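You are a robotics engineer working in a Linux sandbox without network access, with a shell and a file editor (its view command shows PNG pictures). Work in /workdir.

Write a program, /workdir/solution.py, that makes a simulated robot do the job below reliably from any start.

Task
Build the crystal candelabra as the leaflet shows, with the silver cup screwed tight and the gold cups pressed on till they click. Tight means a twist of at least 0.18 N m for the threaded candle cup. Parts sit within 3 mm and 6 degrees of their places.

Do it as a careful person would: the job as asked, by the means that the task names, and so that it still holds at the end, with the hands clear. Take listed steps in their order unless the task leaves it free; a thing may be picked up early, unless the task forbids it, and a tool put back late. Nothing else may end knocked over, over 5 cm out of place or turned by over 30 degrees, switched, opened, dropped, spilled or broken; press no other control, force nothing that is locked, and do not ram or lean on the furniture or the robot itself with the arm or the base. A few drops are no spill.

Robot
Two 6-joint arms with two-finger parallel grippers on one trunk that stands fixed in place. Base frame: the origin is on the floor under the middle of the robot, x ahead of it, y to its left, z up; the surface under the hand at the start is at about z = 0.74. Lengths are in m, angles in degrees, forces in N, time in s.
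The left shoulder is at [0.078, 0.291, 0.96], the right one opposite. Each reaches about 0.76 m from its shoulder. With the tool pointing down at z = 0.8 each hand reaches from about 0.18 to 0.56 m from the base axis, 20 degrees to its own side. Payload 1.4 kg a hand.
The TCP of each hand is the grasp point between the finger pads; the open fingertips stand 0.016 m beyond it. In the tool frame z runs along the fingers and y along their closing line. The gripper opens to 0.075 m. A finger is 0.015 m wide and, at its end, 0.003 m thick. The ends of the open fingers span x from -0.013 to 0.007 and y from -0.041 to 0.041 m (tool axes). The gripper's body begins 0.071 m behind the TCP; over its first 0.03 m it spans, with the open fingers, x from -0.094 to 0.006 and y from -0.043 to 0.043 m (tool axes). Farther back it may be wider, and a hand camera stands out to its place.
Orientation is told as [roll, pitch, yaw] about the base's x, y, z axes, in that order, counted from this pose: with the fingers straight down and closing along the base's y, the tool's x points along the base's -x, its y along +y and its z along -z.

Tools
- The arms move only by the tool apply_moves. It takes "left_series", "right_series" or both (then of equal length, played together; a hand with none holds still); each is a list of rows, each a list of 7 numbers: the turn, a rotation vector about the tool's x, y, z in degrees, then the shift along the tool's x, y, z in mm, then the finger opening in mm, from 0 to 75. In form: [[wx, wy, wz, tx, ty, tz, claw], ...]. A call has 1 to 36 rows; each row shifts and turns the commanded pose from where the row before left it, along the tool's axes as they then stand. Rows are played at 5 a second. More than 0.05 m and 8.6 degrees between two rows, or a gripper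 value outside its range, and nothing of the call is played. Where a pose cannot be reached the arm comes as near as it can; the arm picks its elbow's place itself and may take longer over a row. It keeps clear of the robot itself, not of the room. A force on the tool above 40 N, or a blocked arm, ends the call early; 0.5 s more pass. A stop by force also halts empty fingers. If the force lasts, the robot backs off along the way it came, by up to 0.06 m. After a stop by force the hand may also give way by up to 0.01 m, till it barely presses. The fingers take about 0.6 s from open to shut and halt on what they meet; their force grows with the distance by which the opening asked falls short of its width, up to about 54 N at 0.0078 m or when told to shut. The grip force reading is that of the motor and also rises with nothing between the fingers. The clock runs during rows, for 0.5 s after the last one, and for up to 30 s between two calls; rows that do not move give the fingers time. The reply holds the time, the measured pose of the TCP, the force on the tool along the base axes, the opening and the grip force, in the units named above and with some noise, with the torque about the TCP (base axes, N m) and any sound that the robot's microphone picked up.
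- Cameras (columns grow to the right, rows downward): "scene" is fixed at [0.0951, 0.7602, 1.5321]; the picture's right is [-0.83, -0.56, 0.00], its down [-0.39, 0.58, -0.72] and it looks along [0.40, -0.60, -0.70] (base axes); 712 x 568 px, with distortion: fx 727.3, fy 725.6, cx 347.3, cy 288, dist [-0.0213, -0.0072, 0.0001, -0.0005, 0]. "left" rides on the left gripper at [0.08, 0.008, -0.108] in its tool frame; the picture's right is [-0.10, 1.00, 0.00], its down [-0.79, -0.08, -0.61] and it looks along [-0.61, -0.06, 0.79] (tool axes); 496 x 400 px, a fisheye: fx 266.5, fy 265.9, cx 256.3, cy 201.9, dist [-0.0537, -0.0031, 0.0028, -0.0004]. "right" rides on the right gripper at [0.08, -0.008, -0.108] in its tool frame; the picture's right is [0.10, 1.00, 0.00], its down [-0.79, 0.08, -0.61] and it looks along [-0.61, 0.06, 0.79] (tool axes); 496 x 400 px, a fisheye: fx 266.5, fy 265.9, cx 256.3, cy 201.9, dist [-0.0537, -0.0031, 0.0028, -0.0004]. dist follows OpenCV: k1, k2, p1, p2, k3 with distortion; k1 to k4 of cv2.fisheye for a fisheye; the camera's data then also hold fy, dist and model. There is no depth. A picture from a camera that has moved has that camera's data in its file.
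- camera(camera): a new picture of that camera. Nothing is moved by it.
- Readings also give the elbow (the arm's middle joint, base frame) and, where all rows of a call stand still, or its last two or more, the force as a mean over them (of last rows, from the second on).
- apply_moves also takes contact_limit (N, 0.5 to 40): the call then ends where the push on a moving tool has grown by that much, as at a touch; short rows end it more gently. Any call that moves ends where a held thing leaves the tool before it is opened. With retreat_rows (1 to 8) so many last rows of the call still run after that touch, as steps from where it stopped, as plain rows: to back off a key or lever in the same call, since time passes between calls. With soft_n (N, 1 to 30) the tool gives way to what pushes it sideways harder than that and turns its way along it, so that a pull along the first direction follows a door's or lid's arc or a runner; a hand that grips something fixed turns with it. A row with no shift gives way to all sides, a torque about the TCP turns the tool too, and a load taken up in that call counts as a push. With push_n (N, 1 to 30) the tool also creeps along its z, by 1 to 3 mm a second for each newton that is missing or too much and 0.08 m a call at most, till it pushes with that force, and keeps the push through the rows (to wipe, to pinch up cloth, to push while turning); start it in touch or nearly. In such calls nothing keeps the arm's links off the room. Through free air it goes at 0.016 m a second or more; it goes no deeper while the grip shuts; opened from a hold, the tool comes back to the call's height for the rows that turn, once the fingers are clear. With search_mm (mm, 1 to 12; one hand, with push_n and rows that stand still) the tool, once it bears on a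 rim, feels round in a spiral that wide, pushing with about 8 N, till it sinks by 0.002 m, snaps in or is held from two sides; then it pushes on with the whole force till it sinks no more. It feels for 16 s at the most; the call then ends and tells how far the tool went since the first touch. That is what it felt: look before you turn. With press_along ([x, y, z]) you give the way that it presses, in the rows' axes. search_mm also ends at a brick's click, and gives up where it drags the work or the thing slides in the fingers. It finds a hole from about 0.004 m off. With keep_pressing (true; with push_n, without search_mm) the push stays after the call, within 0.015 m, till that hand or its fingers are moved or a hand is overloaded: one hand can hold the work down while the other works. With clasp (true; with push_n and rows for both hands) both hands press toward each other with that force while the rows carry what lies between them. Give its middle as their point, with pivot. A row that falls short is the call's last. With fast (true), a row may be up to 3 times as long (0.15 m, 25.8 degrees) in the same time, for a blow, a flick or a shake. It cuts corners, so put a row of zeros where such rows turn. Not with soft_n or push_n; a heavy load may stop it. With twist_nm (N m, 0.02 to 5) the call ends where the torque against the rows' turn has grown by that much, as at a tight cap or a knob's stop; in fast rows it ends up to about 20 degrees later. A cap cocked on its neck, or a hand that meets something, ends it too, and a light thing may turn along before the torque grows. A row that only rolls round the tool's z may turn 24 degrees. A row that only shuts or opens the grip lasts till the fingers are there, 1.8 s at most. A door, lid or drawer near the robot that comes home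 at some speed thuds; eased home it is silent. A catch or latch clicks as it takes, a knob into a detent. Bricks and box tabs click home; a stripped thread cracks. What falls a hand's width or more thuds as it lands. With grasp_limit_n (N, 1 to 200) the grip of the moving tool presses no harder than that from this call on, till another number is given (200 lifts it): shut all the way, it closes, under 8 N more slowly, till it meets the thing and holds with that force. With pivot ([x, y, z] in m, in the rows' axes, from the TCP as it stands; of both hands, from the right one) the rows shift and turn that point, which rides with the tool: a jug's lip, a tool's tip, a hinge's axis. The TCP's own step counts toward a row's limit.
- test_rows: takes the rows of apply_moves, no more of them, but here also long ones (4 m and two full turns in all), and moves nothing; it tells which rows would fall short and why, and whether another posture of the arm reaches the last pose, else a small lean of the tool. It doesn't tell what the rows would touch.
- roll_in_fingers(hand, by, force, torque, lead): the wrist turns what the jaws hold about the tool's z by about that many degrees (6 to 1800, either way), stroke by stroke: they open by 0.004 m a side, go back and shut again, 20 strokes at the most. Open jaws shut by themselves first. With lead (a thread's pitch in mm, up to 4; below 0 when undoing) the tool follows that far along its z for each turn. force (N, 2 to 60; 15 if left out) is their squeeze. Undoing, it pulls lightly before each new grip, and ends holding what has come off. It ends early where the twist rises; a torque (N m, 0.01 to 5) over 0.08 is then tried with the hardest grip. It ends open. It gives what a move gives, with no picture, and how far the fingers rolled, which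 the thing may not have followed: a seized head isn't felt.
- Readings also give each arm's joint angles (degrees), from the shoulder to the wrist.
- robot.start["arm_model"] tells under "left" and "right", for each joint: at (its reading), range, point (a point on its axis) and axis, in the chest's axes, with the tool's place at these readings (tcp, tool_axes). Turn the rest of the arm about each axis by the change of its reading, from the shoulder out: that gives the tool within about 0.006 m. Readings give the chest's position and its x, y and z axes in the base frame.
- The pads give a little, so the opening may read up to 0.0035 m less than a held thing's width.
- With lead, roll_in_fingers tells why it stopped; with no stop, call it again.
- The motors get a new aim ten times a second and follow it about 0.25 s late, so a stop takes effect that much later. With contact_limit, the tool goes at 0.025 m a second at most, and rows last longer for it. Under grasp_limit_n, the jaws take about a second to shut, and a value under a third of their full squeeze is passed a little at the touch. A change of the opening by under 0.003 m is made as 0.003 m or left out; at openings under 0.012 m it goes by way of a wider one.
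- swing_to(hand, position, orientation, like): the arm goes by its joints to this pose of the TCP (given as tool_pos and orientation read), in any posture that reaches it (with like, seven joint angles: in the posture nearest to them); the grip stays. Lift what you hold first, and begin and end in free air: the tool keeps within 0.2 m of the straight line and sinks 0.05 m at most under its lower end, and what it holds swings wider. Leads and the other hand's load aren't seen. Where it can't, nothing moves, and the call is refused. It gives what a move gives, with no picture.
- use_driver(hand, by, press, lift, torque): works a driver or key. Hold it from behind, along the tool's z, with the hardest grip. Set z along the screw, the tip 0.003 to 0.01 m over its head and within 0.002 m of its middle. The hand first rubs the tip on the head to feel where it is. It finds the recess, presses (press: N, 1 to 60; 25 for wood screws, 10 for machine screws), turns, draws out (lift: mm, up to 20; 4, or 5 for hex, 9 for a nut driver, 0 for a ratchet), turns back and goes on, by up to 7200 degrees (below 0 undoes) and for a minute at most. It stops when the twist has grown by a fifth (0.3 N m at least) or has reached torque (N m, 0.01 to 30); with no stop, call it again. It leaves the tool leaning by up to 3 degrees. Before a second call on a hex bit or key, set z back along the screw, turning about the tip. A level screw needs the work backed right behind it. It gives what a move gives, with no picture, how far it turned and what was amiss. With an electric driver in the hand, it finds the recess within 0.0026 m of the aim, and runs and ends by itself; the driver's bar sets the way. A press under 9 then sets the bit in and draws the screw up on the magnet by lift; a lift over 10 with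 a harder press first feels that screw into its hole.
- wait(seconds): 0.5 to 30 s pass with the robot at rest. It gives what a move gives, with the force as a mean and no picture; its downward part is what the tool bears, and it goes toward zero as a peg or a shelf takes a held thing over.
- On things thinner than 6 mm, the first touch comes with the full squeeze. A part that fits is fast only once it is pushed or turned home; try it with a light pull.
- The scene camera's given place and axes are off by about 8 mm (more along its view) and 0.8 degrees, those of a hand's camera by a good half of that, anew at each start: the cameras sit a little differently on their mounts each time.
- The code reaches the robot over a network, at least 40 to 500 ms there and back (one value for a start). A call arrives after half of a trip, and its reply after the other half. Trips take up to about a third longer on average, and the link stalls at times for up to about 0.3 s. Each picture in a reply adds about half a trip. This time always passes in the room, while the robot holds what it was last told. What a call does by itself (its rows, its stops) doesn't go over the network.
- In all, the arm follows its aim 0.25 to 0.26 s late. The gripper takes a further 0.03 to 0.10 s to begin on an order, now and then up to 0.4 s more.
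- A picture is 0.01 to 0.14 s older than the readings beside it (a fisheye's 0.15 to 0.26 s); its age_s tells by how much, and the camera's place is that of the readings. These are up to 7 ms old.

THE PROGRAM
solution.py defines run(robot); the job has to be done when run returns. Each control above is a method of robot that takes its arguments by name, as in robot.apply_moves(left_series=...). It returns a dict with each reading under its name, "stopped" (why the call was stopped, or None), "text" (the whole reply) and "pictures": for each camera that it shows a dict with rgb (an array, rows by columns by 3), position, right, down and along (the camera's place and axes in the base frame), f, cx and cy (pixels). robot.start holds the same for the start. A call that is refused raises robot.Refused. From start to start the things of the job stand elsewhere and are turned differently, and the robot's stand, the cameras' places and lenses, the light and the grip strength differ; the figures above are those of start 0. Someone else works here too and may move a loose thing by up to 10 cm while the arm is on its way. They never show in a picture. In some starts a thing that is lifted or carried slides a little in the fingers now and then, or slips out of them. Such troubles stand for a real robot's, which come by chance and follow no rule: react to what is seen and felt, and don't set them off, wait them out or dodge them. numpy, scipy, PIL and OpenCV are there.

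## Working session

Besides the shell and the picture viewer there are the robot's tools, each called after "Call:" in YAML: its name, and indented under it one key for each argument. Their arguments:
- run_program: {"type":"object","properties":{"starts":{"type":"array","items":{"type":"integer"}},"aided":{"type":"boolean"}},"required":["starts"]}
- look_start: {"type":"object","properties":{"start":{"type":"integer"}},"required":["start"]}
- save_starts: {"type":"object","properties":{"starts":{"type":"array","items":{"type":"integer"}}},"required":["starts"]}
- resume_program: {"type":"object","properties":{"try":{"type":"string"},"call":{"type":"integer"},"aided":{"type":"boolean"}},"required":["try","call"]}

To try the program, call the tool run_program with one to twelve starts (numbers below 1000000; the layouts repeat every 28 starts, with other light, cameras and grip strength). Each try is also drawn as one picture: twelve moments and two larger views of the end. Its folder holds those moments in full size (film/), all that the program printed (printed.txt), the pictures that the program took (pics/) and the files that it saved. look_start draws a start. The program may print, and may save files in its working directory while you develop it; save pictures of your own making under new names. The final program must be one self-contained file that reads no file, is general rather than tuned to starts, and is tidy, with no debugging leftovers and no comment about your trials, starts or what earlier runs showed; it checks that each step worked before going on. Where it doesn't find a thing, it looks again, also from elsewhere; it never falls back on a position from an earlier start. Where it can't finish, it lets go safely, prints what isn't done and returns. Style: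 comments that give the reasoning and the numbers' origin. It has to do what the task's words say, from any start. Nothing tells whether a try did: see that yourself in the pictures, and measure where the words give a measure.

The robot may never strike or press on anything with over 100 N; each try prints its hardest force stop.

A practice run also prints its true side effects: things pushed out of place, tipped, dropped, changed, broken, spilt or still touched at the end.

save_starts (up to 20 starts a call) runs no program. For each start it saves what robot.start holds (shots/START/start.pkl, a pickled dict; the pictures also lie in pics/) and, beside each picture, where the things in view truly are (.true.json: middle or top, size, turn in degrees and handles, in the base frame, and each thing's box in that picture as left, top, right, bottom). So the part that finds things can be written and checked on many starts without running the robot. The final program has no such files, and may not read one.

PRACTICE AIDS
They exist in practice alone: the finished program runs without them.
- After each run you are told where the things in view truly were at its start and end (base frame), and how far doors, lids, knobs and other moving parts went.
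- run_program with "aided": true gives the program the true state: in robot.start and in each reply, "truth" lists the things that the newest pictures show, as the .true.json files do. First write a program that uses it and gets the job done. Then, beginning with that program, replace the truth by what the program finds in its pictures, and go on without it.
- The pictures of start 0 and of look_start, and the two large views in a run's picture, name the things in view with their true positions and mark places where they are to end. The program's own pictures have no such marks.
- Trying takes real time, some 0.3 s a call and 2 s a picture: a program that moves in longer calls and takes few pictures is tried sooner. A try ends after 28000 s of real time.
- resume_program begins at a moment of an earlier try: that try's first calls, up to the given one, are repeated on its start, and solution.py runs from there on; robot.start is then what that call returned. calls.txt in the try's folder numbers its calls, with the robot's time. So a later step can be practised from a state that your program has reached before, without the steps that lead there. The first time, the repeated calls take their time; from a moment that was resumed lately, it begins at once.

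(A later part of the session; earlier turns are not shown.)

View /workdir/tmp/a.png

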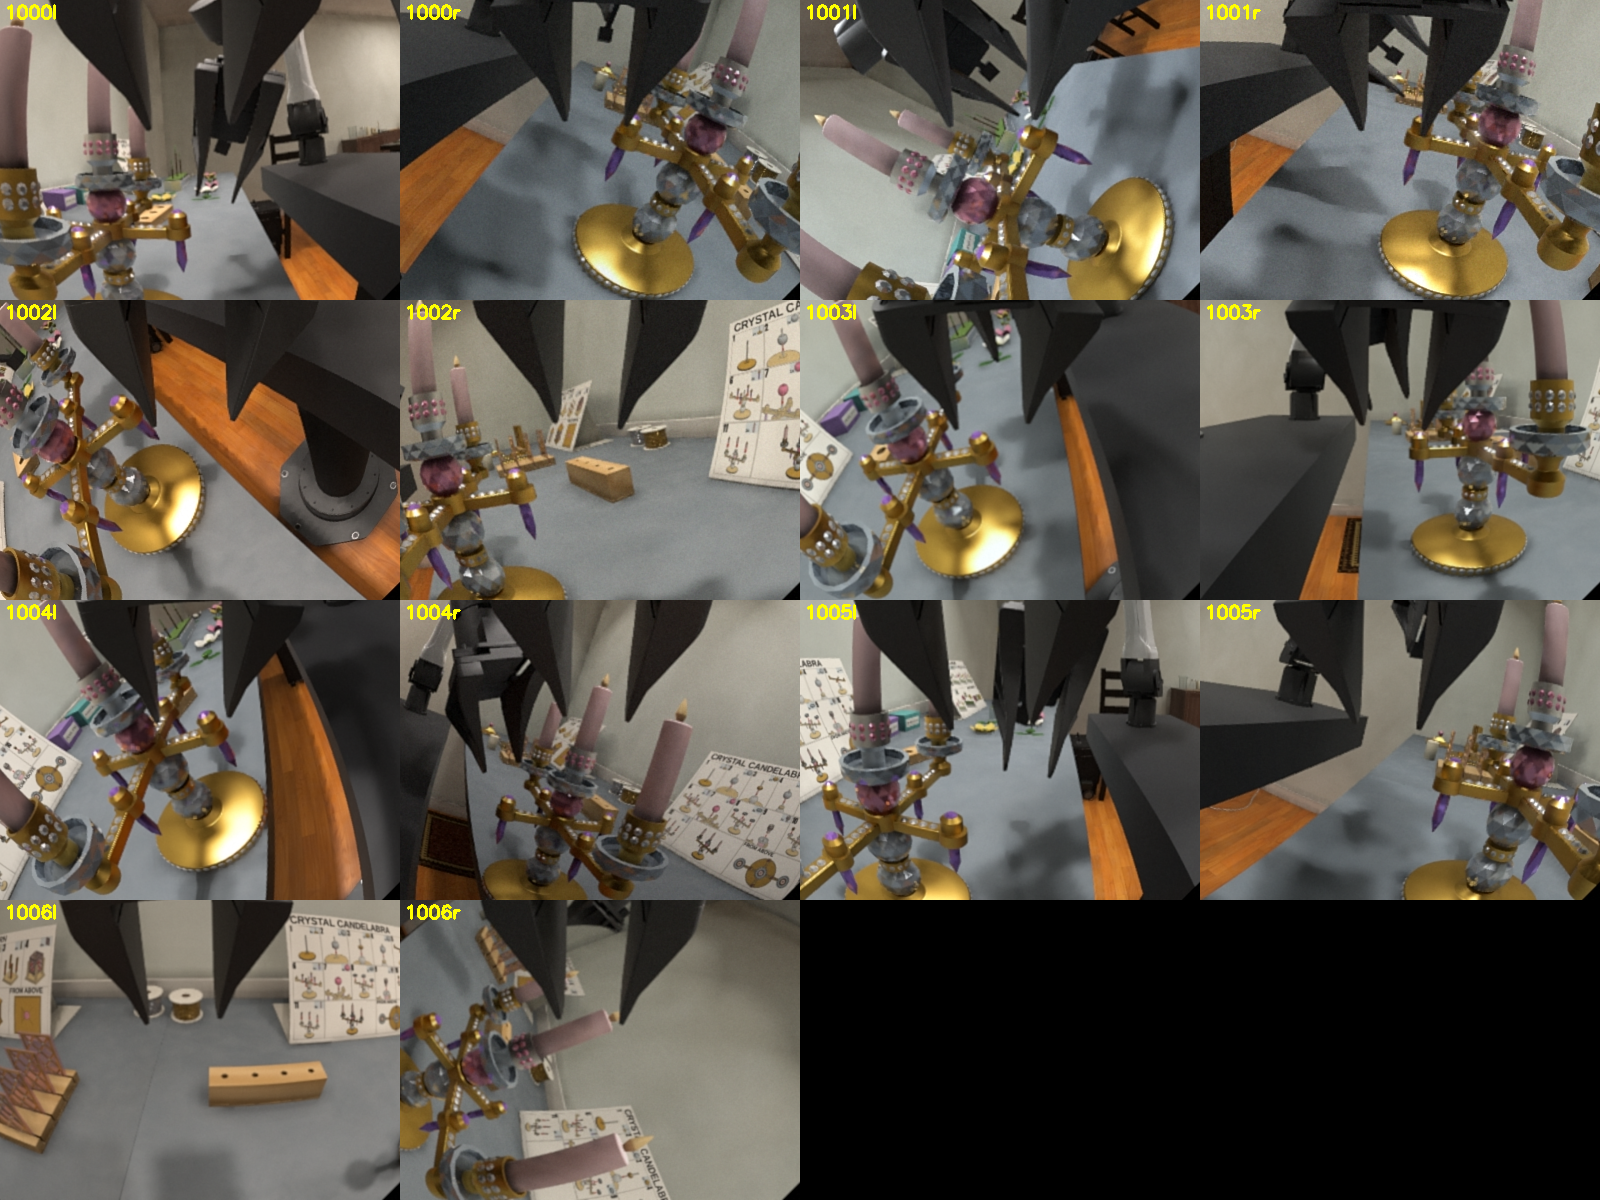

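Call:
run_program:
  starts: [1007,1008,1009,1010,1011,1012,1013]

```text
start 1007: the program ran to its end; ended at 1098 s after 766 calls; force stops 0; side effects: none; picture: runs/063_start1007/film.png
truly, at the start (base frame, m): candelabra foot middle [0.561, 0.029, 0.825], turned 140.0 degrees; large crystal ball middle [0.703, 0.424, 0.757], turned 23.0 degrees; spacer ring middle [0.648, 0.526, 0.747], turned 76.0 degrees; large crystal ball middle [0.39, 0.155, 0.757], turned -161.0 degrees; cross arm middle [0.345, 0.332, 0.761], turned -89.0 degrees; small crystal ball middle [0.469, 0.202, 0.755], turned -2.0 degrees; drip dish middle [0.291, 0.016, 0.746], turned -88.0 degrees; drip dish middle [0.408, -0.058, 0.746], turned 103.0 degrees; drip dish middle [0.456, -0.173, 0.746], turned 15.0 degrees; taper candle middle [0.575, -0.139, 0.798], turned -69.0 degrees; taper candle middle [0.597, -0.197, 0.798], turned -69.0 degrees; taper candle middle [0.619, -0.255, 0.798], turned -69.0 degrees; crystal drop middle [0.423, 0.08, 0.746], turned -61.0 degrees; crystal drop middle [0.496, 0.393, 0.746], turned 5.0 degrees; crystal drop middle [0.476, 0.499, 0.746], turned 117.0 degrees; crystal drop middle [0.453, 0.284, 0.746], turned 173.0 degrees
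truly, at the end (base frame, m): candelabra foot middle [0.458, 0.057, 0.825], turned 155.0 degrees; large crystal ball middle [0.458, 0.058, 0.831], turned 15.0 degrees; spacer ring middle [0.458, 0.057, 0.807], turned 26.0 degrees; large crystal ball middle [0.458, 0.057, 0.783], turned -177.0 degrees; cross arm middle [0.458, 0.057, 0.869], turned -96.0 degrees; small crystal ball middle [0.458, 0.057, 0.879], turned 39.0 degrees; drip dish middle [0.47, 0.177, 0.882], turned -67.0 degrees; drip dish middle [0.446, -0.063, 0.882], turned 136.0 degrees; drip dish middle [0.458, 0.057, 0.9], turned 34.0 degrees; taper candle middle [0.575, -0.139, 0.798], turned -69.0 degrees; taper candle middle [0.597, -0.197, 0.798], turned -69.0 degrees; taper candle middle [0.619, -0.255, 0.798], turned -69.0 degrees; crystal drop middle [0.397, 0.063, 0.841], turned -12.0 degrees; crystal drop middle [0.517, 0.051, 0.841], turned 42.0 degrees; crystal drop middle [0.452, -0.001, 0.841], turned 71.0 degrees; crystal drop middle [0.464, 0.118, 0.841], turned 46.0 degrees
Trouble: the work is no longer where it was.
Trouble: no hand has room to turn the silver cup.
Trouble: no hand has room to turn the silver cup.
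Trouble: no hand has room to turn the silver cup.
Trouble: no hand has room to turn the silver cup.
Trouble: no hand has room to turn the silver cup.
Trouble: no hand has room to turn the silver cup.
Trouble: no hand has room to turn the silver cup.
Trouble: no hand has room to turn the silver cup.
Giving up: too many tries have failed.
Not done: 1 x silver cup, 2 x gold cup, 3 x candle

start 1008: the program ran to its end; ended at 1667 s after 1020 calls; force stops 0; side effects: none; picture: runs/063_start1008/film.png
truly, at the start (base frame, m): candelabra foot middle [0.593, 0.098, 0.825], turned 177.0 degrees; large crystal ball middle [0.558, 0.48, 0.757], turned 179.0 degrees; spacer ring middle [0.503, -0.009, 0.747], turned 154.0 degrees; large crystal ball middle [0.494, -0.072, 0.757], turned -54.0 degrees; cross arm middle [0.375, 0.275, 0.761], turned -90.0 degrees; small crystal ball middle [0.494, 0.473, 0.755], turned 12.0 degrees; drip dish middle [0.405, -0.082, 0.746], turned 130.0 degrees; drip dish middle [0.264, -0.048, 0.746], turned -59.0 degrees; drip dish middle [0.314, -0.134, 0.746], turned -173.0 degrees; taper candle middle [0.579, -0.201, 0.798], turned -92.0 degrees; taper candle middle [0.577, -0.263, 0.798], turned -92.0 degrees; taper candle middle [0.574, -0.325, 0.798], turned -92.0 degrees; crystal drop middle [0.505, 0.294, 0.746], turned -125.0 degrees; crystal drop middle [0.456, 0.046, 0.746], turned 74.0 degrees; crystal drop middle [0.727, 0.462, 0.746], turned -122.0 degrees; crystal drop middle [0.627, 0.454, 0.746], turned 91.0 degrees
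truly, at the end (base frame, m): candelabra foot middle [0.316, 0.066, 0.825], turned 127.0 degrees; large crystal ball middle [0.315, 0.066, 0.783], turned 114.0 degrees; spacer ring middle [0.315, 0.067, 0.807], turned 153.0 degrees; large crystal ball middle [0.316, 0.066, 0.831], turned -52.0 degrees; cross arm middle [0.315, 0.067, 0.869], turned -92.0 degrees; small crystal ball middle [0.315, 0.067, 0.879], turned -49.0 degrees; drip dish middle [0.318, 0.187, 0.882], turned 179.0 degrees; drip dish middle [0.316, 0.066, 0.9], turned 5.0 degrees; drip dish middle [0.312, -0.052, 0.882], turned -163.0 degrees; taper candle middle [0.312, -0.053, 0.947], turned -59.0 degrees; taper candle middle [0.318, 0.186, 0.947], turned -27.0 degrees; taper candle middle [0.316, 0.066, 0.971], turned -39.0 degrees; crystal drop middle [0.317, 0.126, 0.841], turned -29.0 degrees; crystal drop middle [0.374, 0.065, 0.841], turned 7.0 degrees; crystal drop middle [0.255, 0.069, 0.841], turned 106.0 degrees; crystal drop middle [0.313, 0.008, 0.841], turned 45.0 degrees
Trouble: the foot slipped out of the left hand.
Trouble: no room for a second hand on the drop.
The twist on the silver cup reads 0.43 N m.
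The gold cup has clicked.
The gold cup has clicked.
The candelabra is built.

start 1009: the program ran to its end; ended at 1447 s after 991 calls; force stops 0; side effects: none; picture: runs/063_start1009/film.png
truly, at the start (base frame, m): candelabra foot middle [0.508, 0.027, 0.825], turned -95.0 degrees; large crystal ball middle [0.645, 0.146, 0.757], turned -31.0 degrees; spacer ring middle [0.353, -0.027, 0.747], turned 65.0 degrees; large crystal ball middle [0.397, 0.055, 0.757], turned 87.0 degrees; cross arm middle [0.366, 0.286, 0.761], turned 76.0 degrees; small crystal ball middle [0.515, 0.273, 0.755], turned -24.0 degrees; drip dish middle [0.54, -0.105, 0.746], turned 180.0 degrees; drip dish middle [0.418, -0.307, 0.746], turned 49.0 degrees; drip dish middle [0.329, -0.27, 0.746], turned 23.0 degrees; taper candle middle [0.64, -0.11, 0.798], turned -93.0 degrees; taper candle middle [0.637, -0.172, 0.798], turned -93.0 degrees; taper candle middle [0.634, -0.234, 0.798], turned -93.0 degrees; crystal drop middle [0.699, 0.472, 0.746], turned 75.0 degrees; crystal drop middle [0.646, 0.073, 0.746], turned -92.0 degrees; crystal drop middle [0.618, 0.47, 0.746], turned 40.0 degrees; crystal drop middle [0.558, 0.147, 0.746], turned 102.0 degrees
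truly, at the end (base frame, m): candelabra foot middle [0.383, 0.078, 0.825], turned -75.0 degrees; large crystal ball middle [0.382, 0.078, 0.831], turned -61.0 degrees; spacer ring middle [0.382, 0.078, 0.807], turned 75.0 degrees; large crystal ball middle [0.382, 0.078, 0.783], turned 113.0 degrees; cross arm middle [0.382, 0.079, 0.869], turned 90.0 degrees; small crystal ball middle [0.383, 0.078, 0.879], turned -57.0 degrees; drip dish middle [0.381, -0.041, 0.882], turned -159.0 degrees; drip dish middle [0.382, 0.078, 0.9], turned 97.0 degrees; drip dish middle [0.383, 0.199, 0.882], turned 61.0 degrees; taper candle middle [0.383, 0.198, 0.947], turned -50.0 degrees; taper candle middle [0.381, -0.042, 0.947], turned -61.0 degrees; taper candle middle [0.382, 0.078, 0.971], turned -50.0 degrees; crystal drop middle [0.381, 0.019, 0.841], turned 40.0 degrees; crystal drop middle [0.442, 0.079, 0.841], turned -6.0 degrees; crystal drop middle [0.321, 0.079, 0.841], turned -5.0 degrees; crystal drop middle [0.382, 0.138, 0.841], turned -21.0 degrees
The twist on the silver cup reads 0.42 N m.
The gold cup has clicked.
The gold cup has clicked.
The candelabra is built.

start 1010: the program ran to its end; ended at 1667 s after 951 calls; force stops 0; side effects: none; picture: runs/063_start1010/film.png
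truly, at the start (base frame, m): candelabra foot middle [0.499, 0.034, 0.825], turned -89.0 degrees; large crystal ball middle [0.477, 0.41, 0.757], turned 70.0 degrees; spacer ring middle [0.605, 0.095, 0.747], turned -36.0 degrees; large crystal ball middle [0.41, 0.486, 0.757], turned 16.0 degrees; cross arm middle [0.316, 0.297, 0.761], turned 104.0 degrees; small crystal ball middle [0.604, 0.0, 0.755], turned 9.0 degrees; drip dish middle [0.464, -0.134, 0.746], turned 164.0 degrees; drip dish middle [0.35, -0.269, 0.746], turned 104.0 degrees; drip dish middle [0.322, 0.036, 0.746], turned 151.0 degrees; taper candle middle [0.565, -0.178, 0.798], turned -90.0 degrees; taper candle middle [0.565, -0.24, 0.798], turned -90.0 degrees; taper candle middle [0.565, -0.302, 0.798], turned -90.0 degrees; crystal drop middle [0.679, 0.487, 0.746], turned 9.0 degrees; crystal drop middle [0.453, 0.221, 0.746], turned 155.0 degrees; crystal drop middle [0.565, 0.156, 0.746], turned -126.0 degrees; crystal drop middle [0.497, 0.309, 0.746], turned 135.0 degrees
truly, at the end (base frame, m): candelabra foot middle [0.312, -0.009, 0.825], turned -69.0 degrees; large crystal ball middle [0.312, -0.009, 0.783], turned 1.0 degrees; spacer ring middle [0.312, -0.01, 0.807], turned -76.0 degrees; large crystal ball middle [0.312, -0.01, 0.831], turned -64.0 degrees; cross arm middle [0.312, -0.008, 0.869], turned 90.0 degrees; small crystal ball middle [0.311, -0.009, 0.879], turned 28.0 degrees; drip dish middle [0.312, -0.01, 0.9], turned -168.0 degrees; drip dish middle [0.311, -0.128, 0.882], turned 133.0 degrees; drip dish middle [0.313, 0.111, 0.882], turned 165.0 degrees; taper candle middle [0.31, -0.129, 0.947], turned -70.0 degrees; taper candle middle [0.313, 0.112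, 0.947], turned -29.0 degrees; taper candle middle [0.312, -0.009, 0.971], turned -40.0 degrees; crystal drop middle [0.252, -0.008, 0.841], turned 135.0 degrees; crystal drop middle [0.371, -0.009, 0.841], turned 51.0 degrees; crystal drop middle [0.311, 0.051, 0.841], turned -28.0 degrees; crystal drop middle [0.311, -0.068, 0.841], turned -50.0 degrees
Trouble: the left arm was held back by its reach.
The twist on the silver cup reads 0.44 N m.
The gold cup has clicked.
The gold cup has clicked.
The candelabra is built.

start 1011: the program ran to its end; ended at 1571 s after 1005 calls; force stops 0; side effects: none; picture: runs/063_start1011/film.png
truly, at the start (base frame, m): candelabra foot middle [0.536, 0.137, 0.825], turned 96.0 degrees; large crystal ball middle [0.619, 0.374, 0.757], turned 0.0 degrees; spacer ring middle [0.467, -0.06, 0.747], turned -99.0 degrees; large crystal ball middle [0.447, 0.292, 0.757], turned -43.0 degrees; cross arm middle [0.314, 0.305, 0.761], turned -96.0 degrees; small crystal ball middle [0.652, 0.462, 0.755], turned -165.0 degrees; drip dish middle [0.36, -0.111, 0.746], turned 100.0 degrees; drip dish middle [0.358, -0.198, 0.746], turned 17.0 degrees; drip dish middle [0.563, -0.019, 0.746], turned -77.0 degrees; taper candle middle [0.511, -0.13, 0.798], turned -92.0 degrees; taper candle middle [0.509, -0.192, 0.798], turned -92.0 degrees; taper candle middle [0.507, -0.254, 0.798], turned -92.0 degrees; crystal drop middle [0.599, 0.437, 0.746], turned -45.0 degrees; crystal drop middle [0.61, 0.307, 0.746], turned -58.0 degrees; crystal drop middle [0.463, 0.401, 0.746], turned -4.0 degrees; crystal drop middle [0.5, 0.442, 0.746], turned 167.0 degrees
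truly, at the end (base frame, m): candelabra foot middle [0.396, 0.126, 0.825], turned 69.0 degrees; large crystal ball middle [0.397, 0.126, 0.831], turned -29.0 degrees; spacer ring middle [0.396, 0.126, 0.807], turned -80.0 degrees; large crystal ball middle [0.396, 0.127, 0.783], turned -72.0 degrees; cross arm middle [0.396, 0.127, 0.869], turned -88.0 degrees; small crystal ball middle [0.396, 0.126, 0.879], turned 173.0 degrees; drip dish middle [0.401, 0.008, 0.882], turned 111.0 degrees; drip dish middle [0.391, 0.247, 0.882], turned 66.0 degrees; drip dish middle [0.397, 0.126, 0.9], turned -58.0 degrees; taper candle middle [0.391, 0.246, 0.947], turned -79.0 degrees; taper candle middle [0.4, 0.007, 0.947], turned -60.0 degrees; taper candle middle [0.396, 0.126, 0.971], turned -39.0 degrees; crystal drop middle [0.398, 0.068, 0.841], turned 156.0 degrees; crystal drop middle [0.393, 0.186, 0.841], turned 7.0 degrees; crystal drop middle [0.456, 0.13, 0.841], turned -10.0 degrees; crystal drop middle [0.337, 0.125, 0.841], turned 176.0 degrees
The twist on the silver cup reads 0.39 N m.
The gold cup has clicked.
The gold cup has clicked.
The candelabra is built.

start 1012: the program ran to its end; ended at 1766 s after 1080 calls; force stops 1, the hardest at 40 N; side effects: none; picture: runs/063_start1012/film.png
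truly, at the start (base frame, m): candelabra foot middle [0.366, -0.279, 0.825], turned 167.0 degrees; large crystal ball middle [0.568, 0.563, 0.757], turned -99.0 degrees; spacer ring middle [0.607, 0.362, 0.747], turned -150.0 degrees; large crystal ball middle [0.668, 0.451, 0.757], turned -7.0 degrees; cross arm middle [0.361, 0.326, 0.761], turned -93.0 degrees; small crystal ball middle [0.346, 0.503, 0.755], turned -156.0 degrees; drip dish middle [0.359, 0.081, 0.746], turned -15.0 degrees; drip dish middle [0.213, 0.189, 0.746], turned 133.0 degrees; drip dish middle [0.262, -0.146, 0.746], turned -154.0 degrees; taper candle middle [0.453, -0.019, 0.798], turned -82.0 degrees; taper candle middle [0.462, -0.08, 0.798], turned -82.0 degrees; taper candle middle [0.471, -0.142, 0.798], turned -82.0 degrees; crystal drop middle [0.41, 0.541, 0.746], turned 16.0 degrees; crystal drop middle [0.486, 0.071, 0.746], turned 49.0 degrees; crystal drop middle [0.628, 0.255, 0.746], turned 175.0 degrees; crystal drop middle [0.592, 0.149, 0.746], turned 0.0 degrees
truly, at the end (base frame, m): candelabra foot middle [0.324, 0.111, 0.825], turned -153.0 degrees; large crystal ball middle [0.324, 0.111, 0.783], turned -169.0 degrees; spacer ring middle [0.324, 0.111, 0.807], turned 171.0 degrees; large crystal ball middle [0.323, 0.111, 0.831], turned -27.0 degrees; cross arm middle [0.323, 0.111, 0.869], turned -90.0 degrees; small crystal ball middle [0.324, 0.111, 0.879], turned 125.0 degrees; drip dish middle [0.324, 0.111, 0.9], turned -14.0 degrees; drip dish middle [0.323, 0.231, 0.882], turned 77.0 degrees; drip dish middle [0.323, -0.009, 0.882], turned -115.0 degrees; taper candle middle [0.324, -0.01, 0.947], turned -71.0 degrees; taper candle middle [0.324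, 0.231, 0.947], turned -48.0 degrees; taper candle middle [0.324, 0.111, 0.971], turned -41.0 degrees; crystal drop middle [0.382, 0.111, 0.841], turned 106.0 degrees; crystal drop middle [0.323, 0.171, 0.841], turned -19.0 degrees; crystal drop middle [0.263, 0.111, 0.841], turned -16.0 degrees; crystal drop middle [0.323, 0.05, 0.841], turned -84.0 degrees
Trouble: the left hand is held back by 8 mm.
The twist on the silver cup reads 0.44 N m.
The gold cup has clicked.
The gold cup has clicked.
The candelabra is built.

start 1013: the program ran to its end; ended at 1456 s after 986 calls; force stops 0; side effects: none; picture: runs/063_start1013/film.png
truly, at the start (base frame, m): candelabra foot middle [0.525, -0.055, 0.825], turned 91.0 degrees; large crystal ball middle [0.279, 0.397, 0.757], turned 115.0 degrees; spacer ring middle [0.495, 0.084, 0.747], turned 176.0 degrees; large crystal ball middle [0.458, 0.155, 0.757], turned 0.0 degrees; cross arm middle [0.305, 0.152, 0.761], turned -77.0 degrees; small crystal ball middle [0.59, 0.487, 0.755], turned -88.0 degrees; drip dish middle [0.569, 0.114, 0.746], turned -114.0 degrees; drip dish middle [0.276, -0.168, 0.746], turned -24.0 degrees; drip dish middle [0.394, -0.306, 0.746], turned 66.0 degrees; taper candle middle [0.53, -0.216, 0.798], turned -83.0 degrees; taper candle middle [0.538, -0.278, 0.798], turned -83.0 degrees; taper candle middle [0.545, -0.339, 0.798], turned -83.0 degrees; crystal drop middle [0.45, 0.231, 0.746], turned 156.0 degrees; crystal drop middle [0.492, 0.321, 0.746], turned -163.0 degrees; crystal drop middle [0.445, 0.434, 0.746], turned 162.0 degrees; crystal drop middle [0.612, 0.293, 0.746], turned -163.0 degrees
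truly, at the end (base frame, m): candelabra foot middle [0.362, -0.071, 0.825], turned 108.0 degrees; large crystal ball middle [0.362, -0.072, 0.831], turned 3.0 degrees; spacer ring middle [0.362, -0.072, 0.807], turned 156.0 degrees; large crystal ball middle [0.361, -0.072, 0.783], turned -30.0 degrees; cross arm middle [0.361, -0.071, 0.869], turned -92.0 degrees; small crystal ball middle [0.361, -0.071, 0.879], turned -159.0 degrees; drip dish middle [0.361, -0.071, 0.9], turned -142.0 degrees; drip dish middle [0.357, -0.191, 0.882], turned -84.0 degrees; drip dish middle [0.364, 0.048, 0.882], turned 115.0 degrees; taper candle middle [0.364, 0.049, 0.947], turned -40.0 degrees; taper candle middle [0.361, -0.072, 0.971], turned -44.0 degrees; taper candle middle [0.357, -0.191, 0.947], turned -61.0 degrees; crystal drop middle [0.36, -0.13, 0.841], turned 44.0 degrees; crystal drop middle [0.362, -0.012, 0.841], turned 58.0 degrees; crystal drop middle [0.42, -0.072, 0.841], turned -5.0 degrees; crystal drop middle [0.301, -0.069, 0.841], turned -52.0 degrees
The twist on the silver cup reads 0.46 N m.
The gold cup has clicked.
The gold cup has clicked.
The candelabra is built.
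```

```bash
cd /workdir; md5sum solution.py old/final_candidate_1.py; ls runs | tail -12; ls runs/063_start1007 | head -30; cat runs/063_start1007/printed.txt | head -60; wc -l src/*.py
```

```text
f60b3b8a884f409e982cb9d1295fd22f  solution.py
f60b3b8a884f409e982cb9d1295fd22f  old/final_candidate_1.py
062_start1002
062_start1003
062_start1004
062_start1005
062_start1006
063_start1007
063_start1008
063_start1009
063_start1010
063_start1011
063_start1012
063_start1013
calls.txt
film
film.png
pics
printed.txt
solution.py
Trouble: the work is no longer where it was.
Trouble: no hand has room to turn the silver cup.
Trouble: no hand has room to turn the silver cup.
Trouble: no hand has room to turn the silver cup.
Trouble: no hand has room to turn the silver cup.
Trouble: no hand has room to turn the silver cup.
Trouble: no hand has room to turn the silver cup.
Trouble: no hand has room to turn the silver cup.
Trouble: no hand has room to turn the silver cup.
Giving up: too many tries have failed.
Not done: 1 x silver cup, 2 x gold cup, 3 x candle
    24 src/00_head.py
   299 src/10_kin.py
    69 src/20_cam.py
   181 src/30_shapes.py
    80 src/32_parts.py
   184 src/40_fit.py
   119 src/45_calib.py
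   170 src/47_chart.py
   295 src/50_motion.py
   200 src/55_grips.py
   156 src/60_rig.py
   229 src/62_survey.py
   321 src/64_handle.py
   372 src/66_seat.py
   252 src/70_build.py
    78 src/x_base.py
   144 src/x_dev.py
  3173 total
```

```bash
cd /workdir; cat src/70_build.py
```

```text
# ======================================================================================
# The job
# ======================================================================================

# The leaflet's steps: the part, the step whose part bears it, its place on that one and the height at which
# it first engages (mm). The heights add up from the parts' sizes. The far drop is hung first, so that the
# hand need not reach over the others.
STEPS = [(FOOT, None, (0, 0, 0), 0),
         (LARGE_BALL, 0, (0, 0, 26), ROD_TOP), (RING, 0, (0, 0, 60), ROD_TOP), (LARGE_BALL, 0, (0, 0, 74), ROD_TOP),
         (CROSS_ARM, 0, (0, 0, 108), ROD_TOP),
         *[(DROP, 4, eye - (0, 0, 37), 10) for eye in EYES[[3, 0, 1, 2]]],
         (SMALL_BALL, 0, (0, 0, 124), ROD_TOP), (DISH, 0, (0, 0, 154), ROD_TOP),
         *[(DISH, 4, post + (0, 0, 28), 42) for post in POSTS],
         (SILVER_CUP, 0, (0, 0, 163), ROD_TOP), *[(GOLD_CUP, 4, post + (0, 0, 33), 42) for post in POSTS],
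         (CANDLE, 13, (0, 0, 19), 41), (CANDLE, 14, (0, 0, 13), 35), (CANDLE, 15, (0, 0, 13), 35)]
# What a step may fail with: besides a Trouble, geometry that has no solution shows as one of the others.
MISHAPS = (Trouble, ValueError, LookupError, ArithmeticError, cv2.error)


def ghost_at(site):
    """The finished candelabra at a site, step by step."""
    bodies = [Body(FOOT, Pose(about(2, 90 * DEG), site))]
    for shape, host, place, _ in STEPS[1:]:
        bodies.append(Body(shape, bodies[host].pose @ placed(np.array(place) * MM)))
    return bodies


class Builder(Fitter):
    """Works through the leaflet."""

    def __init__(self, robot):
        super().__init__(robot)
        self.build = {}  # for each step that is done, its part

    def loose(self, shape):
        """The parts of a shape that are still to be used; lost ones are looked for once they are needed."""
        for looked in (False, True):
            if parts := [part for part in self.parts if part.shape is shape and not part.built]:
                return parts
            if not looked:
                self.restock([part.middle for part in self.lost if part.pose and part.shape is shape])
        raise Trouble(f"no {shape.name} is to be found")

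    def choose_site(self):
        """The site in front of the chest where least is in the way."""
        sites = grid(np.arange(0.32, 0.45, 0.01), np.arange(-0.14, 0.15, 0.01), [TABLE]).reshape(-1, 3)
        sites = sites[from_shoulder(sites) < 0.395]  # farther out no hand can point straight down at the silver cup
        outlines = [body.dots()[:, :2] for body in ghost_at(np.zeros(3))]
        base, whole = cKDTree(outlines[0]), cKDTree(np.concatenate(outlines))
        # For each kind of thing: what it has to be clear of, from and to which distance (mm) that matters, and how
        # much. What is used early has only the foot to fear; what stays where it is must leave room for the hands.
        needs = {FOOT: (base, 0, 1, 0), LARGE_BALL: (base, 10, 30, 1), RING: (base, 10, 30, 1),
                 CROSS_ARM: (base, 10, 30, 3), EMPTY_BLOCK: (whole, 10, 50, 20), CANDLE_BLOCK: (whole, 10, 110, 20),
                 None: (whole, 10, 50, 20)}
        cost = 4 * np.abs(sites[:, 1])
        for shape, dots in [(part.shape, part.dots()) for part in self.parts if not part.host] + [(None, self.clutter)]:
            tree, near, far, weight = needs.get(shape, (whole, 15, 70, 1))
            offsets = (thin_out(dots * [1, 1, 0], 8 * MM) - sites[:, None])[..., :2]
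            gap = tree.query(offsets, distance_upper_bound=far * MM)[0].min(1, initial=1) / MM
            cost += weight * np.clip((far - gap) / (far - near), 0, 1) ** 2
        return sites[np.argmin(cost)]

    def in_the_way(self, part):
        """Whether a part lies where the foot is to stand, or could not be reached once the work has grown."""
        if part.shape not in PINCHES and part.shape is not CROSS_ARM or norm(part.middle - self.ghost[0].middle) > 0.3:
            return False
        if not part.host and self.ghost[0].distance(part.dots()).min() < 10 * MM:
            return True
        last = max(k for k, body in enumerate(self.ghost) if body.shape is part.shape)
        now, then = (self.easiest(part, self.obstacles(but=self.loose(FOOT), more=self.ghost[:k])) for k in (0, last))
        return bool(now) and (not then or then.cost > now.cost + 1.2)

    def place_foot(self):
        """Clear a site and stand the foot on it."""
        foot, = self.loose(FOOT)
        self.ghost = self.ghost or ghost_at(self.choose_site())
        site = self.ghost[0].pose.p
        for _ in range(len(STEPS)):
            if parts := [part for part in self.parts if self.in_the_way(part)]:
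                self.fetch_one(parts)
            else:
                break
        if norm(foot.pose.p - site) > 8 * MM:
            if not (plan := self.plan([foot], self.ghost[0])):
                raise Trouble("no hand can move the foot")
            arm = plan[1].arm
            self.take(plan[1])
            self.see_held(arm, [self.picture(arm)])
            self.set_down(arm, site=site)
            foot.pose = placed(np.r_[foot.pose.p[:2], TABLE])
            if not self.confirm(foot, [self.picture(arm)]) or norm(foot.pose.p - site) > 8 * MM:
                self.miss(foot)
                raise Trouble("the foot does not stand at its site")
        foot.built, self.ghost = True, ghost_at(foot.pose.p)
        return foot

    def fetch_one(self, parts):
        """Move one of these parts to a spare spot or, if none can be got hold of, one of their neighbours."""
        near = [other for part in parts for other in self.others(*parts) if other.shape in PINCHES and not other.built
                and norm(other.middle - part.middle) < 0.1]
        for part in sorted(parts, key=lambda part: part.misses) + near:
            if self.fetch(part):
                return
        raise Trouble(f"no hand can get hold of the {parts[0]}")

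    def pick(self, seat):
        """Get a part for a seat into a hand; returns the arm, and the other hand's ways if that is to take over."""
        for arm in self.arms.values():
            if arm.held:  # from the try before
                if arm.held.shape is seat.shape and arm.grip.square:
                    return arm, None
                self.set_down(arm)
        # A part that is very awkward to take where it lies is first moved with whatever grip is easiest.
        for limit in (7, np.inf, np.inf, np.inf):
            if (plan := self.plan(parts := self.loose(seat.shape), seat.entered())) and plan[0] < limit:
                self.take(plan[1])
                return plan[1].arm, plan[2]
            self.fetch_one(parts)
        raise Trouble(f"no hand can bring the {seat.shape.name} to its place")

    def install(self, seat):
        """Bring a part to its seat, and return it."""
        arm, puts = self.pick(seat)
        part = arm.held
        self.see_held(arm, [self.picture(arm)])
        if puts or not self.present(arm, seat):
            self.hand_over(arm, puts or ways_to_put(arm.other, seat.entered(), self.obstacles()))
            if not self.present(arm := arm.other, seat):
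                raise Trouble(f"the {part} sits awry in the fingers")
        self.heard = ""
        try:
            self.sink(arm, seat, self.enter(arm, seat))
            if part.shape is GOLD_CUP:
                self.press(arm)
            self.let_go(arm)
        except Slip:  # it may well have slid into its place
            self.regain(part, part.pose)
            arm.set_claw(arm.width + SPARE)
        part.pose = Pose(swing(part.pose.axis, UP) @ part.pose.R, seat.host.pose @ seat.place)
        self.back_off(arm)
        if not self.sits(part, seat, [self.picture(arm), self.picture(arm.other)]):
            self.lose(part)
            raise Trouble(f"the {part} does not show in its place")
        if part.shape is CROSS_ARM and part.pose.R[1, 0] < 0:
            part.pose = part.pose @ spun(math.pi)  # both ends are alike; the steps count from the left one
        return part

    def free_hands(self, keep=False):
        """Set down (or keep) the part in hand and let go of anything else, wherever a step was broken off."""
        for arm in sorted(self.arms.values(), key=lambda arm: bool(arm.held)):
            arm.relax()
            if arm.held and not arm.held.built:
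                if not keep:
                    self.set_down(arm)
            elif arm.held or not arm.claw:
                arm.held = None
                arm.set_claw(min(max(arm.gap, arm.width or 0) + SPARE, WIDE_OPEN))
                self.back_off(arm)

    def recover(self, keep):
        """Lift the hands over whatever may have been moved, free them, and look for what has got lost."""
        for arm in self.arms.values():
            for veil in self.veils():
                under = veil[0, 2] + 25 * MM - TABLE - min(height(body) for body in arm.bodies() + [arm.held] if body)
                if under > 0 and norm(veil - arm.tool.p).min() < 0.15:
                    q = arm.line(arm.tool, arm.tool.shifted(UP * under))
                    arm.glide(forward(arm.model.base, q[max(0, np.argmin(np.r_[arm.model.slack(q) > 0, False]) - 1)]))
        self.free_hands(keep and not self.veils())
        if not any(arm.held for arm in self.arms.values()):
            self.restock([part.middle for part in self.lost if part.pose], thorough=bool(self.veils()))

    def insist(self, action, *arguments, tries=8):
        """Do something; when it goes wrong, tidy up and begin it again, every other time with the part still in hand.

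        A posture that has failed is shunned from then on. A surprise counts as a third of a try only.
        """
        failures = surprises = 0
        for arm in self.arms.values():
            arm.shunned = arm.shunned[:0]
        while failures + surprises / 3 < tries:
            try:
                self.attempt = None
                if failures or surprises:
                    self.recover(keep=bool(self.build) and (failures % 2 or not failures))
                return action(*arguments)
            except Surprise as trouble:
                print(f"Trouble: {trouble}.")
                surprises += 1
            except MISHAPS as trouble:
                print(f"Trouble: {trouble}.")
                failures += 1
                for arm, posture in [self.attempt] if self.attempt else []:
                    arm.shunned = np.r_[arm.shunned, [posture]]
        raise Trouble("too many tries have failed")

    def seat(self, step):
        shape, host, place, top = STEPS[step]
        return Seat(shape, self.build[host], place, top)

    def do_step(self, step):
        """Do one step of the leaflet; it counts as done only once it has been seen, heard or felt to be."""
        if not step:
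            self.build[step] = self.insist(self.place_foot)
            return
        part = self.insist(lambda: self.install(self.seat(step)))
        if part.shape is SILVER_CUP:
            self.insist(self.tighten, part)
        if part.shape is GOLD_CUP and not part.fast:
            self.insist(self.press_again, part, tries=3)
        self.build[step] = part

    def inspect(self):
        """Look the finished work over; a drop or a candle that has been knocked out since counts as not done."""
        pictures = self.view_build(self.build[4])
        for step, part in list(self.build.items()):
            if part.shape in (DROP, CANDLE) and not self.sits(part, self.seat(step), pictures):
                del self.build[step]
                self.lose(part)

    def assemble(self):
        """Find the kit, work through the leaflet, and mend what the last look shows to be amiss."""
        spots = self.insist(self.survey, tries=2)
        self.insist(lambda: self.restock(spots, thorough=bool(self.veils())), tries=3)
        for _ in range(2):
            for step in range(len(STEPS)):
                if step not in self.build:
                    self.do_step(step)
            self.insist(self.inspect, tries=2)
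            if len(self.build) == len(STEPS):
                break

    def withdraw(self):
        """Set down whatever is still held, and take both hands clear of the work."""
        self.free_hands()
        for arm in self.arms.values():
            self.park(arm)


def run(robot):
    builder = Builder(robot)
    for stage in (builder.assemble, lambda: builder.insist(builder.withdraw, tries=3)):
        try:
            stage()
        except MISHAPS as trouble:
            print(f"Giving up: {trouble}.")
    undone = collections.Counter(shape.name for step, (shape, *_) in enumerate(STEPS) if step not in builder.build)
    if undone:
        print("Not done:", ", ".join(f"{count} x {name}" for name, count in undone.items()))
    else:
        print("The candelabra is built.")
```

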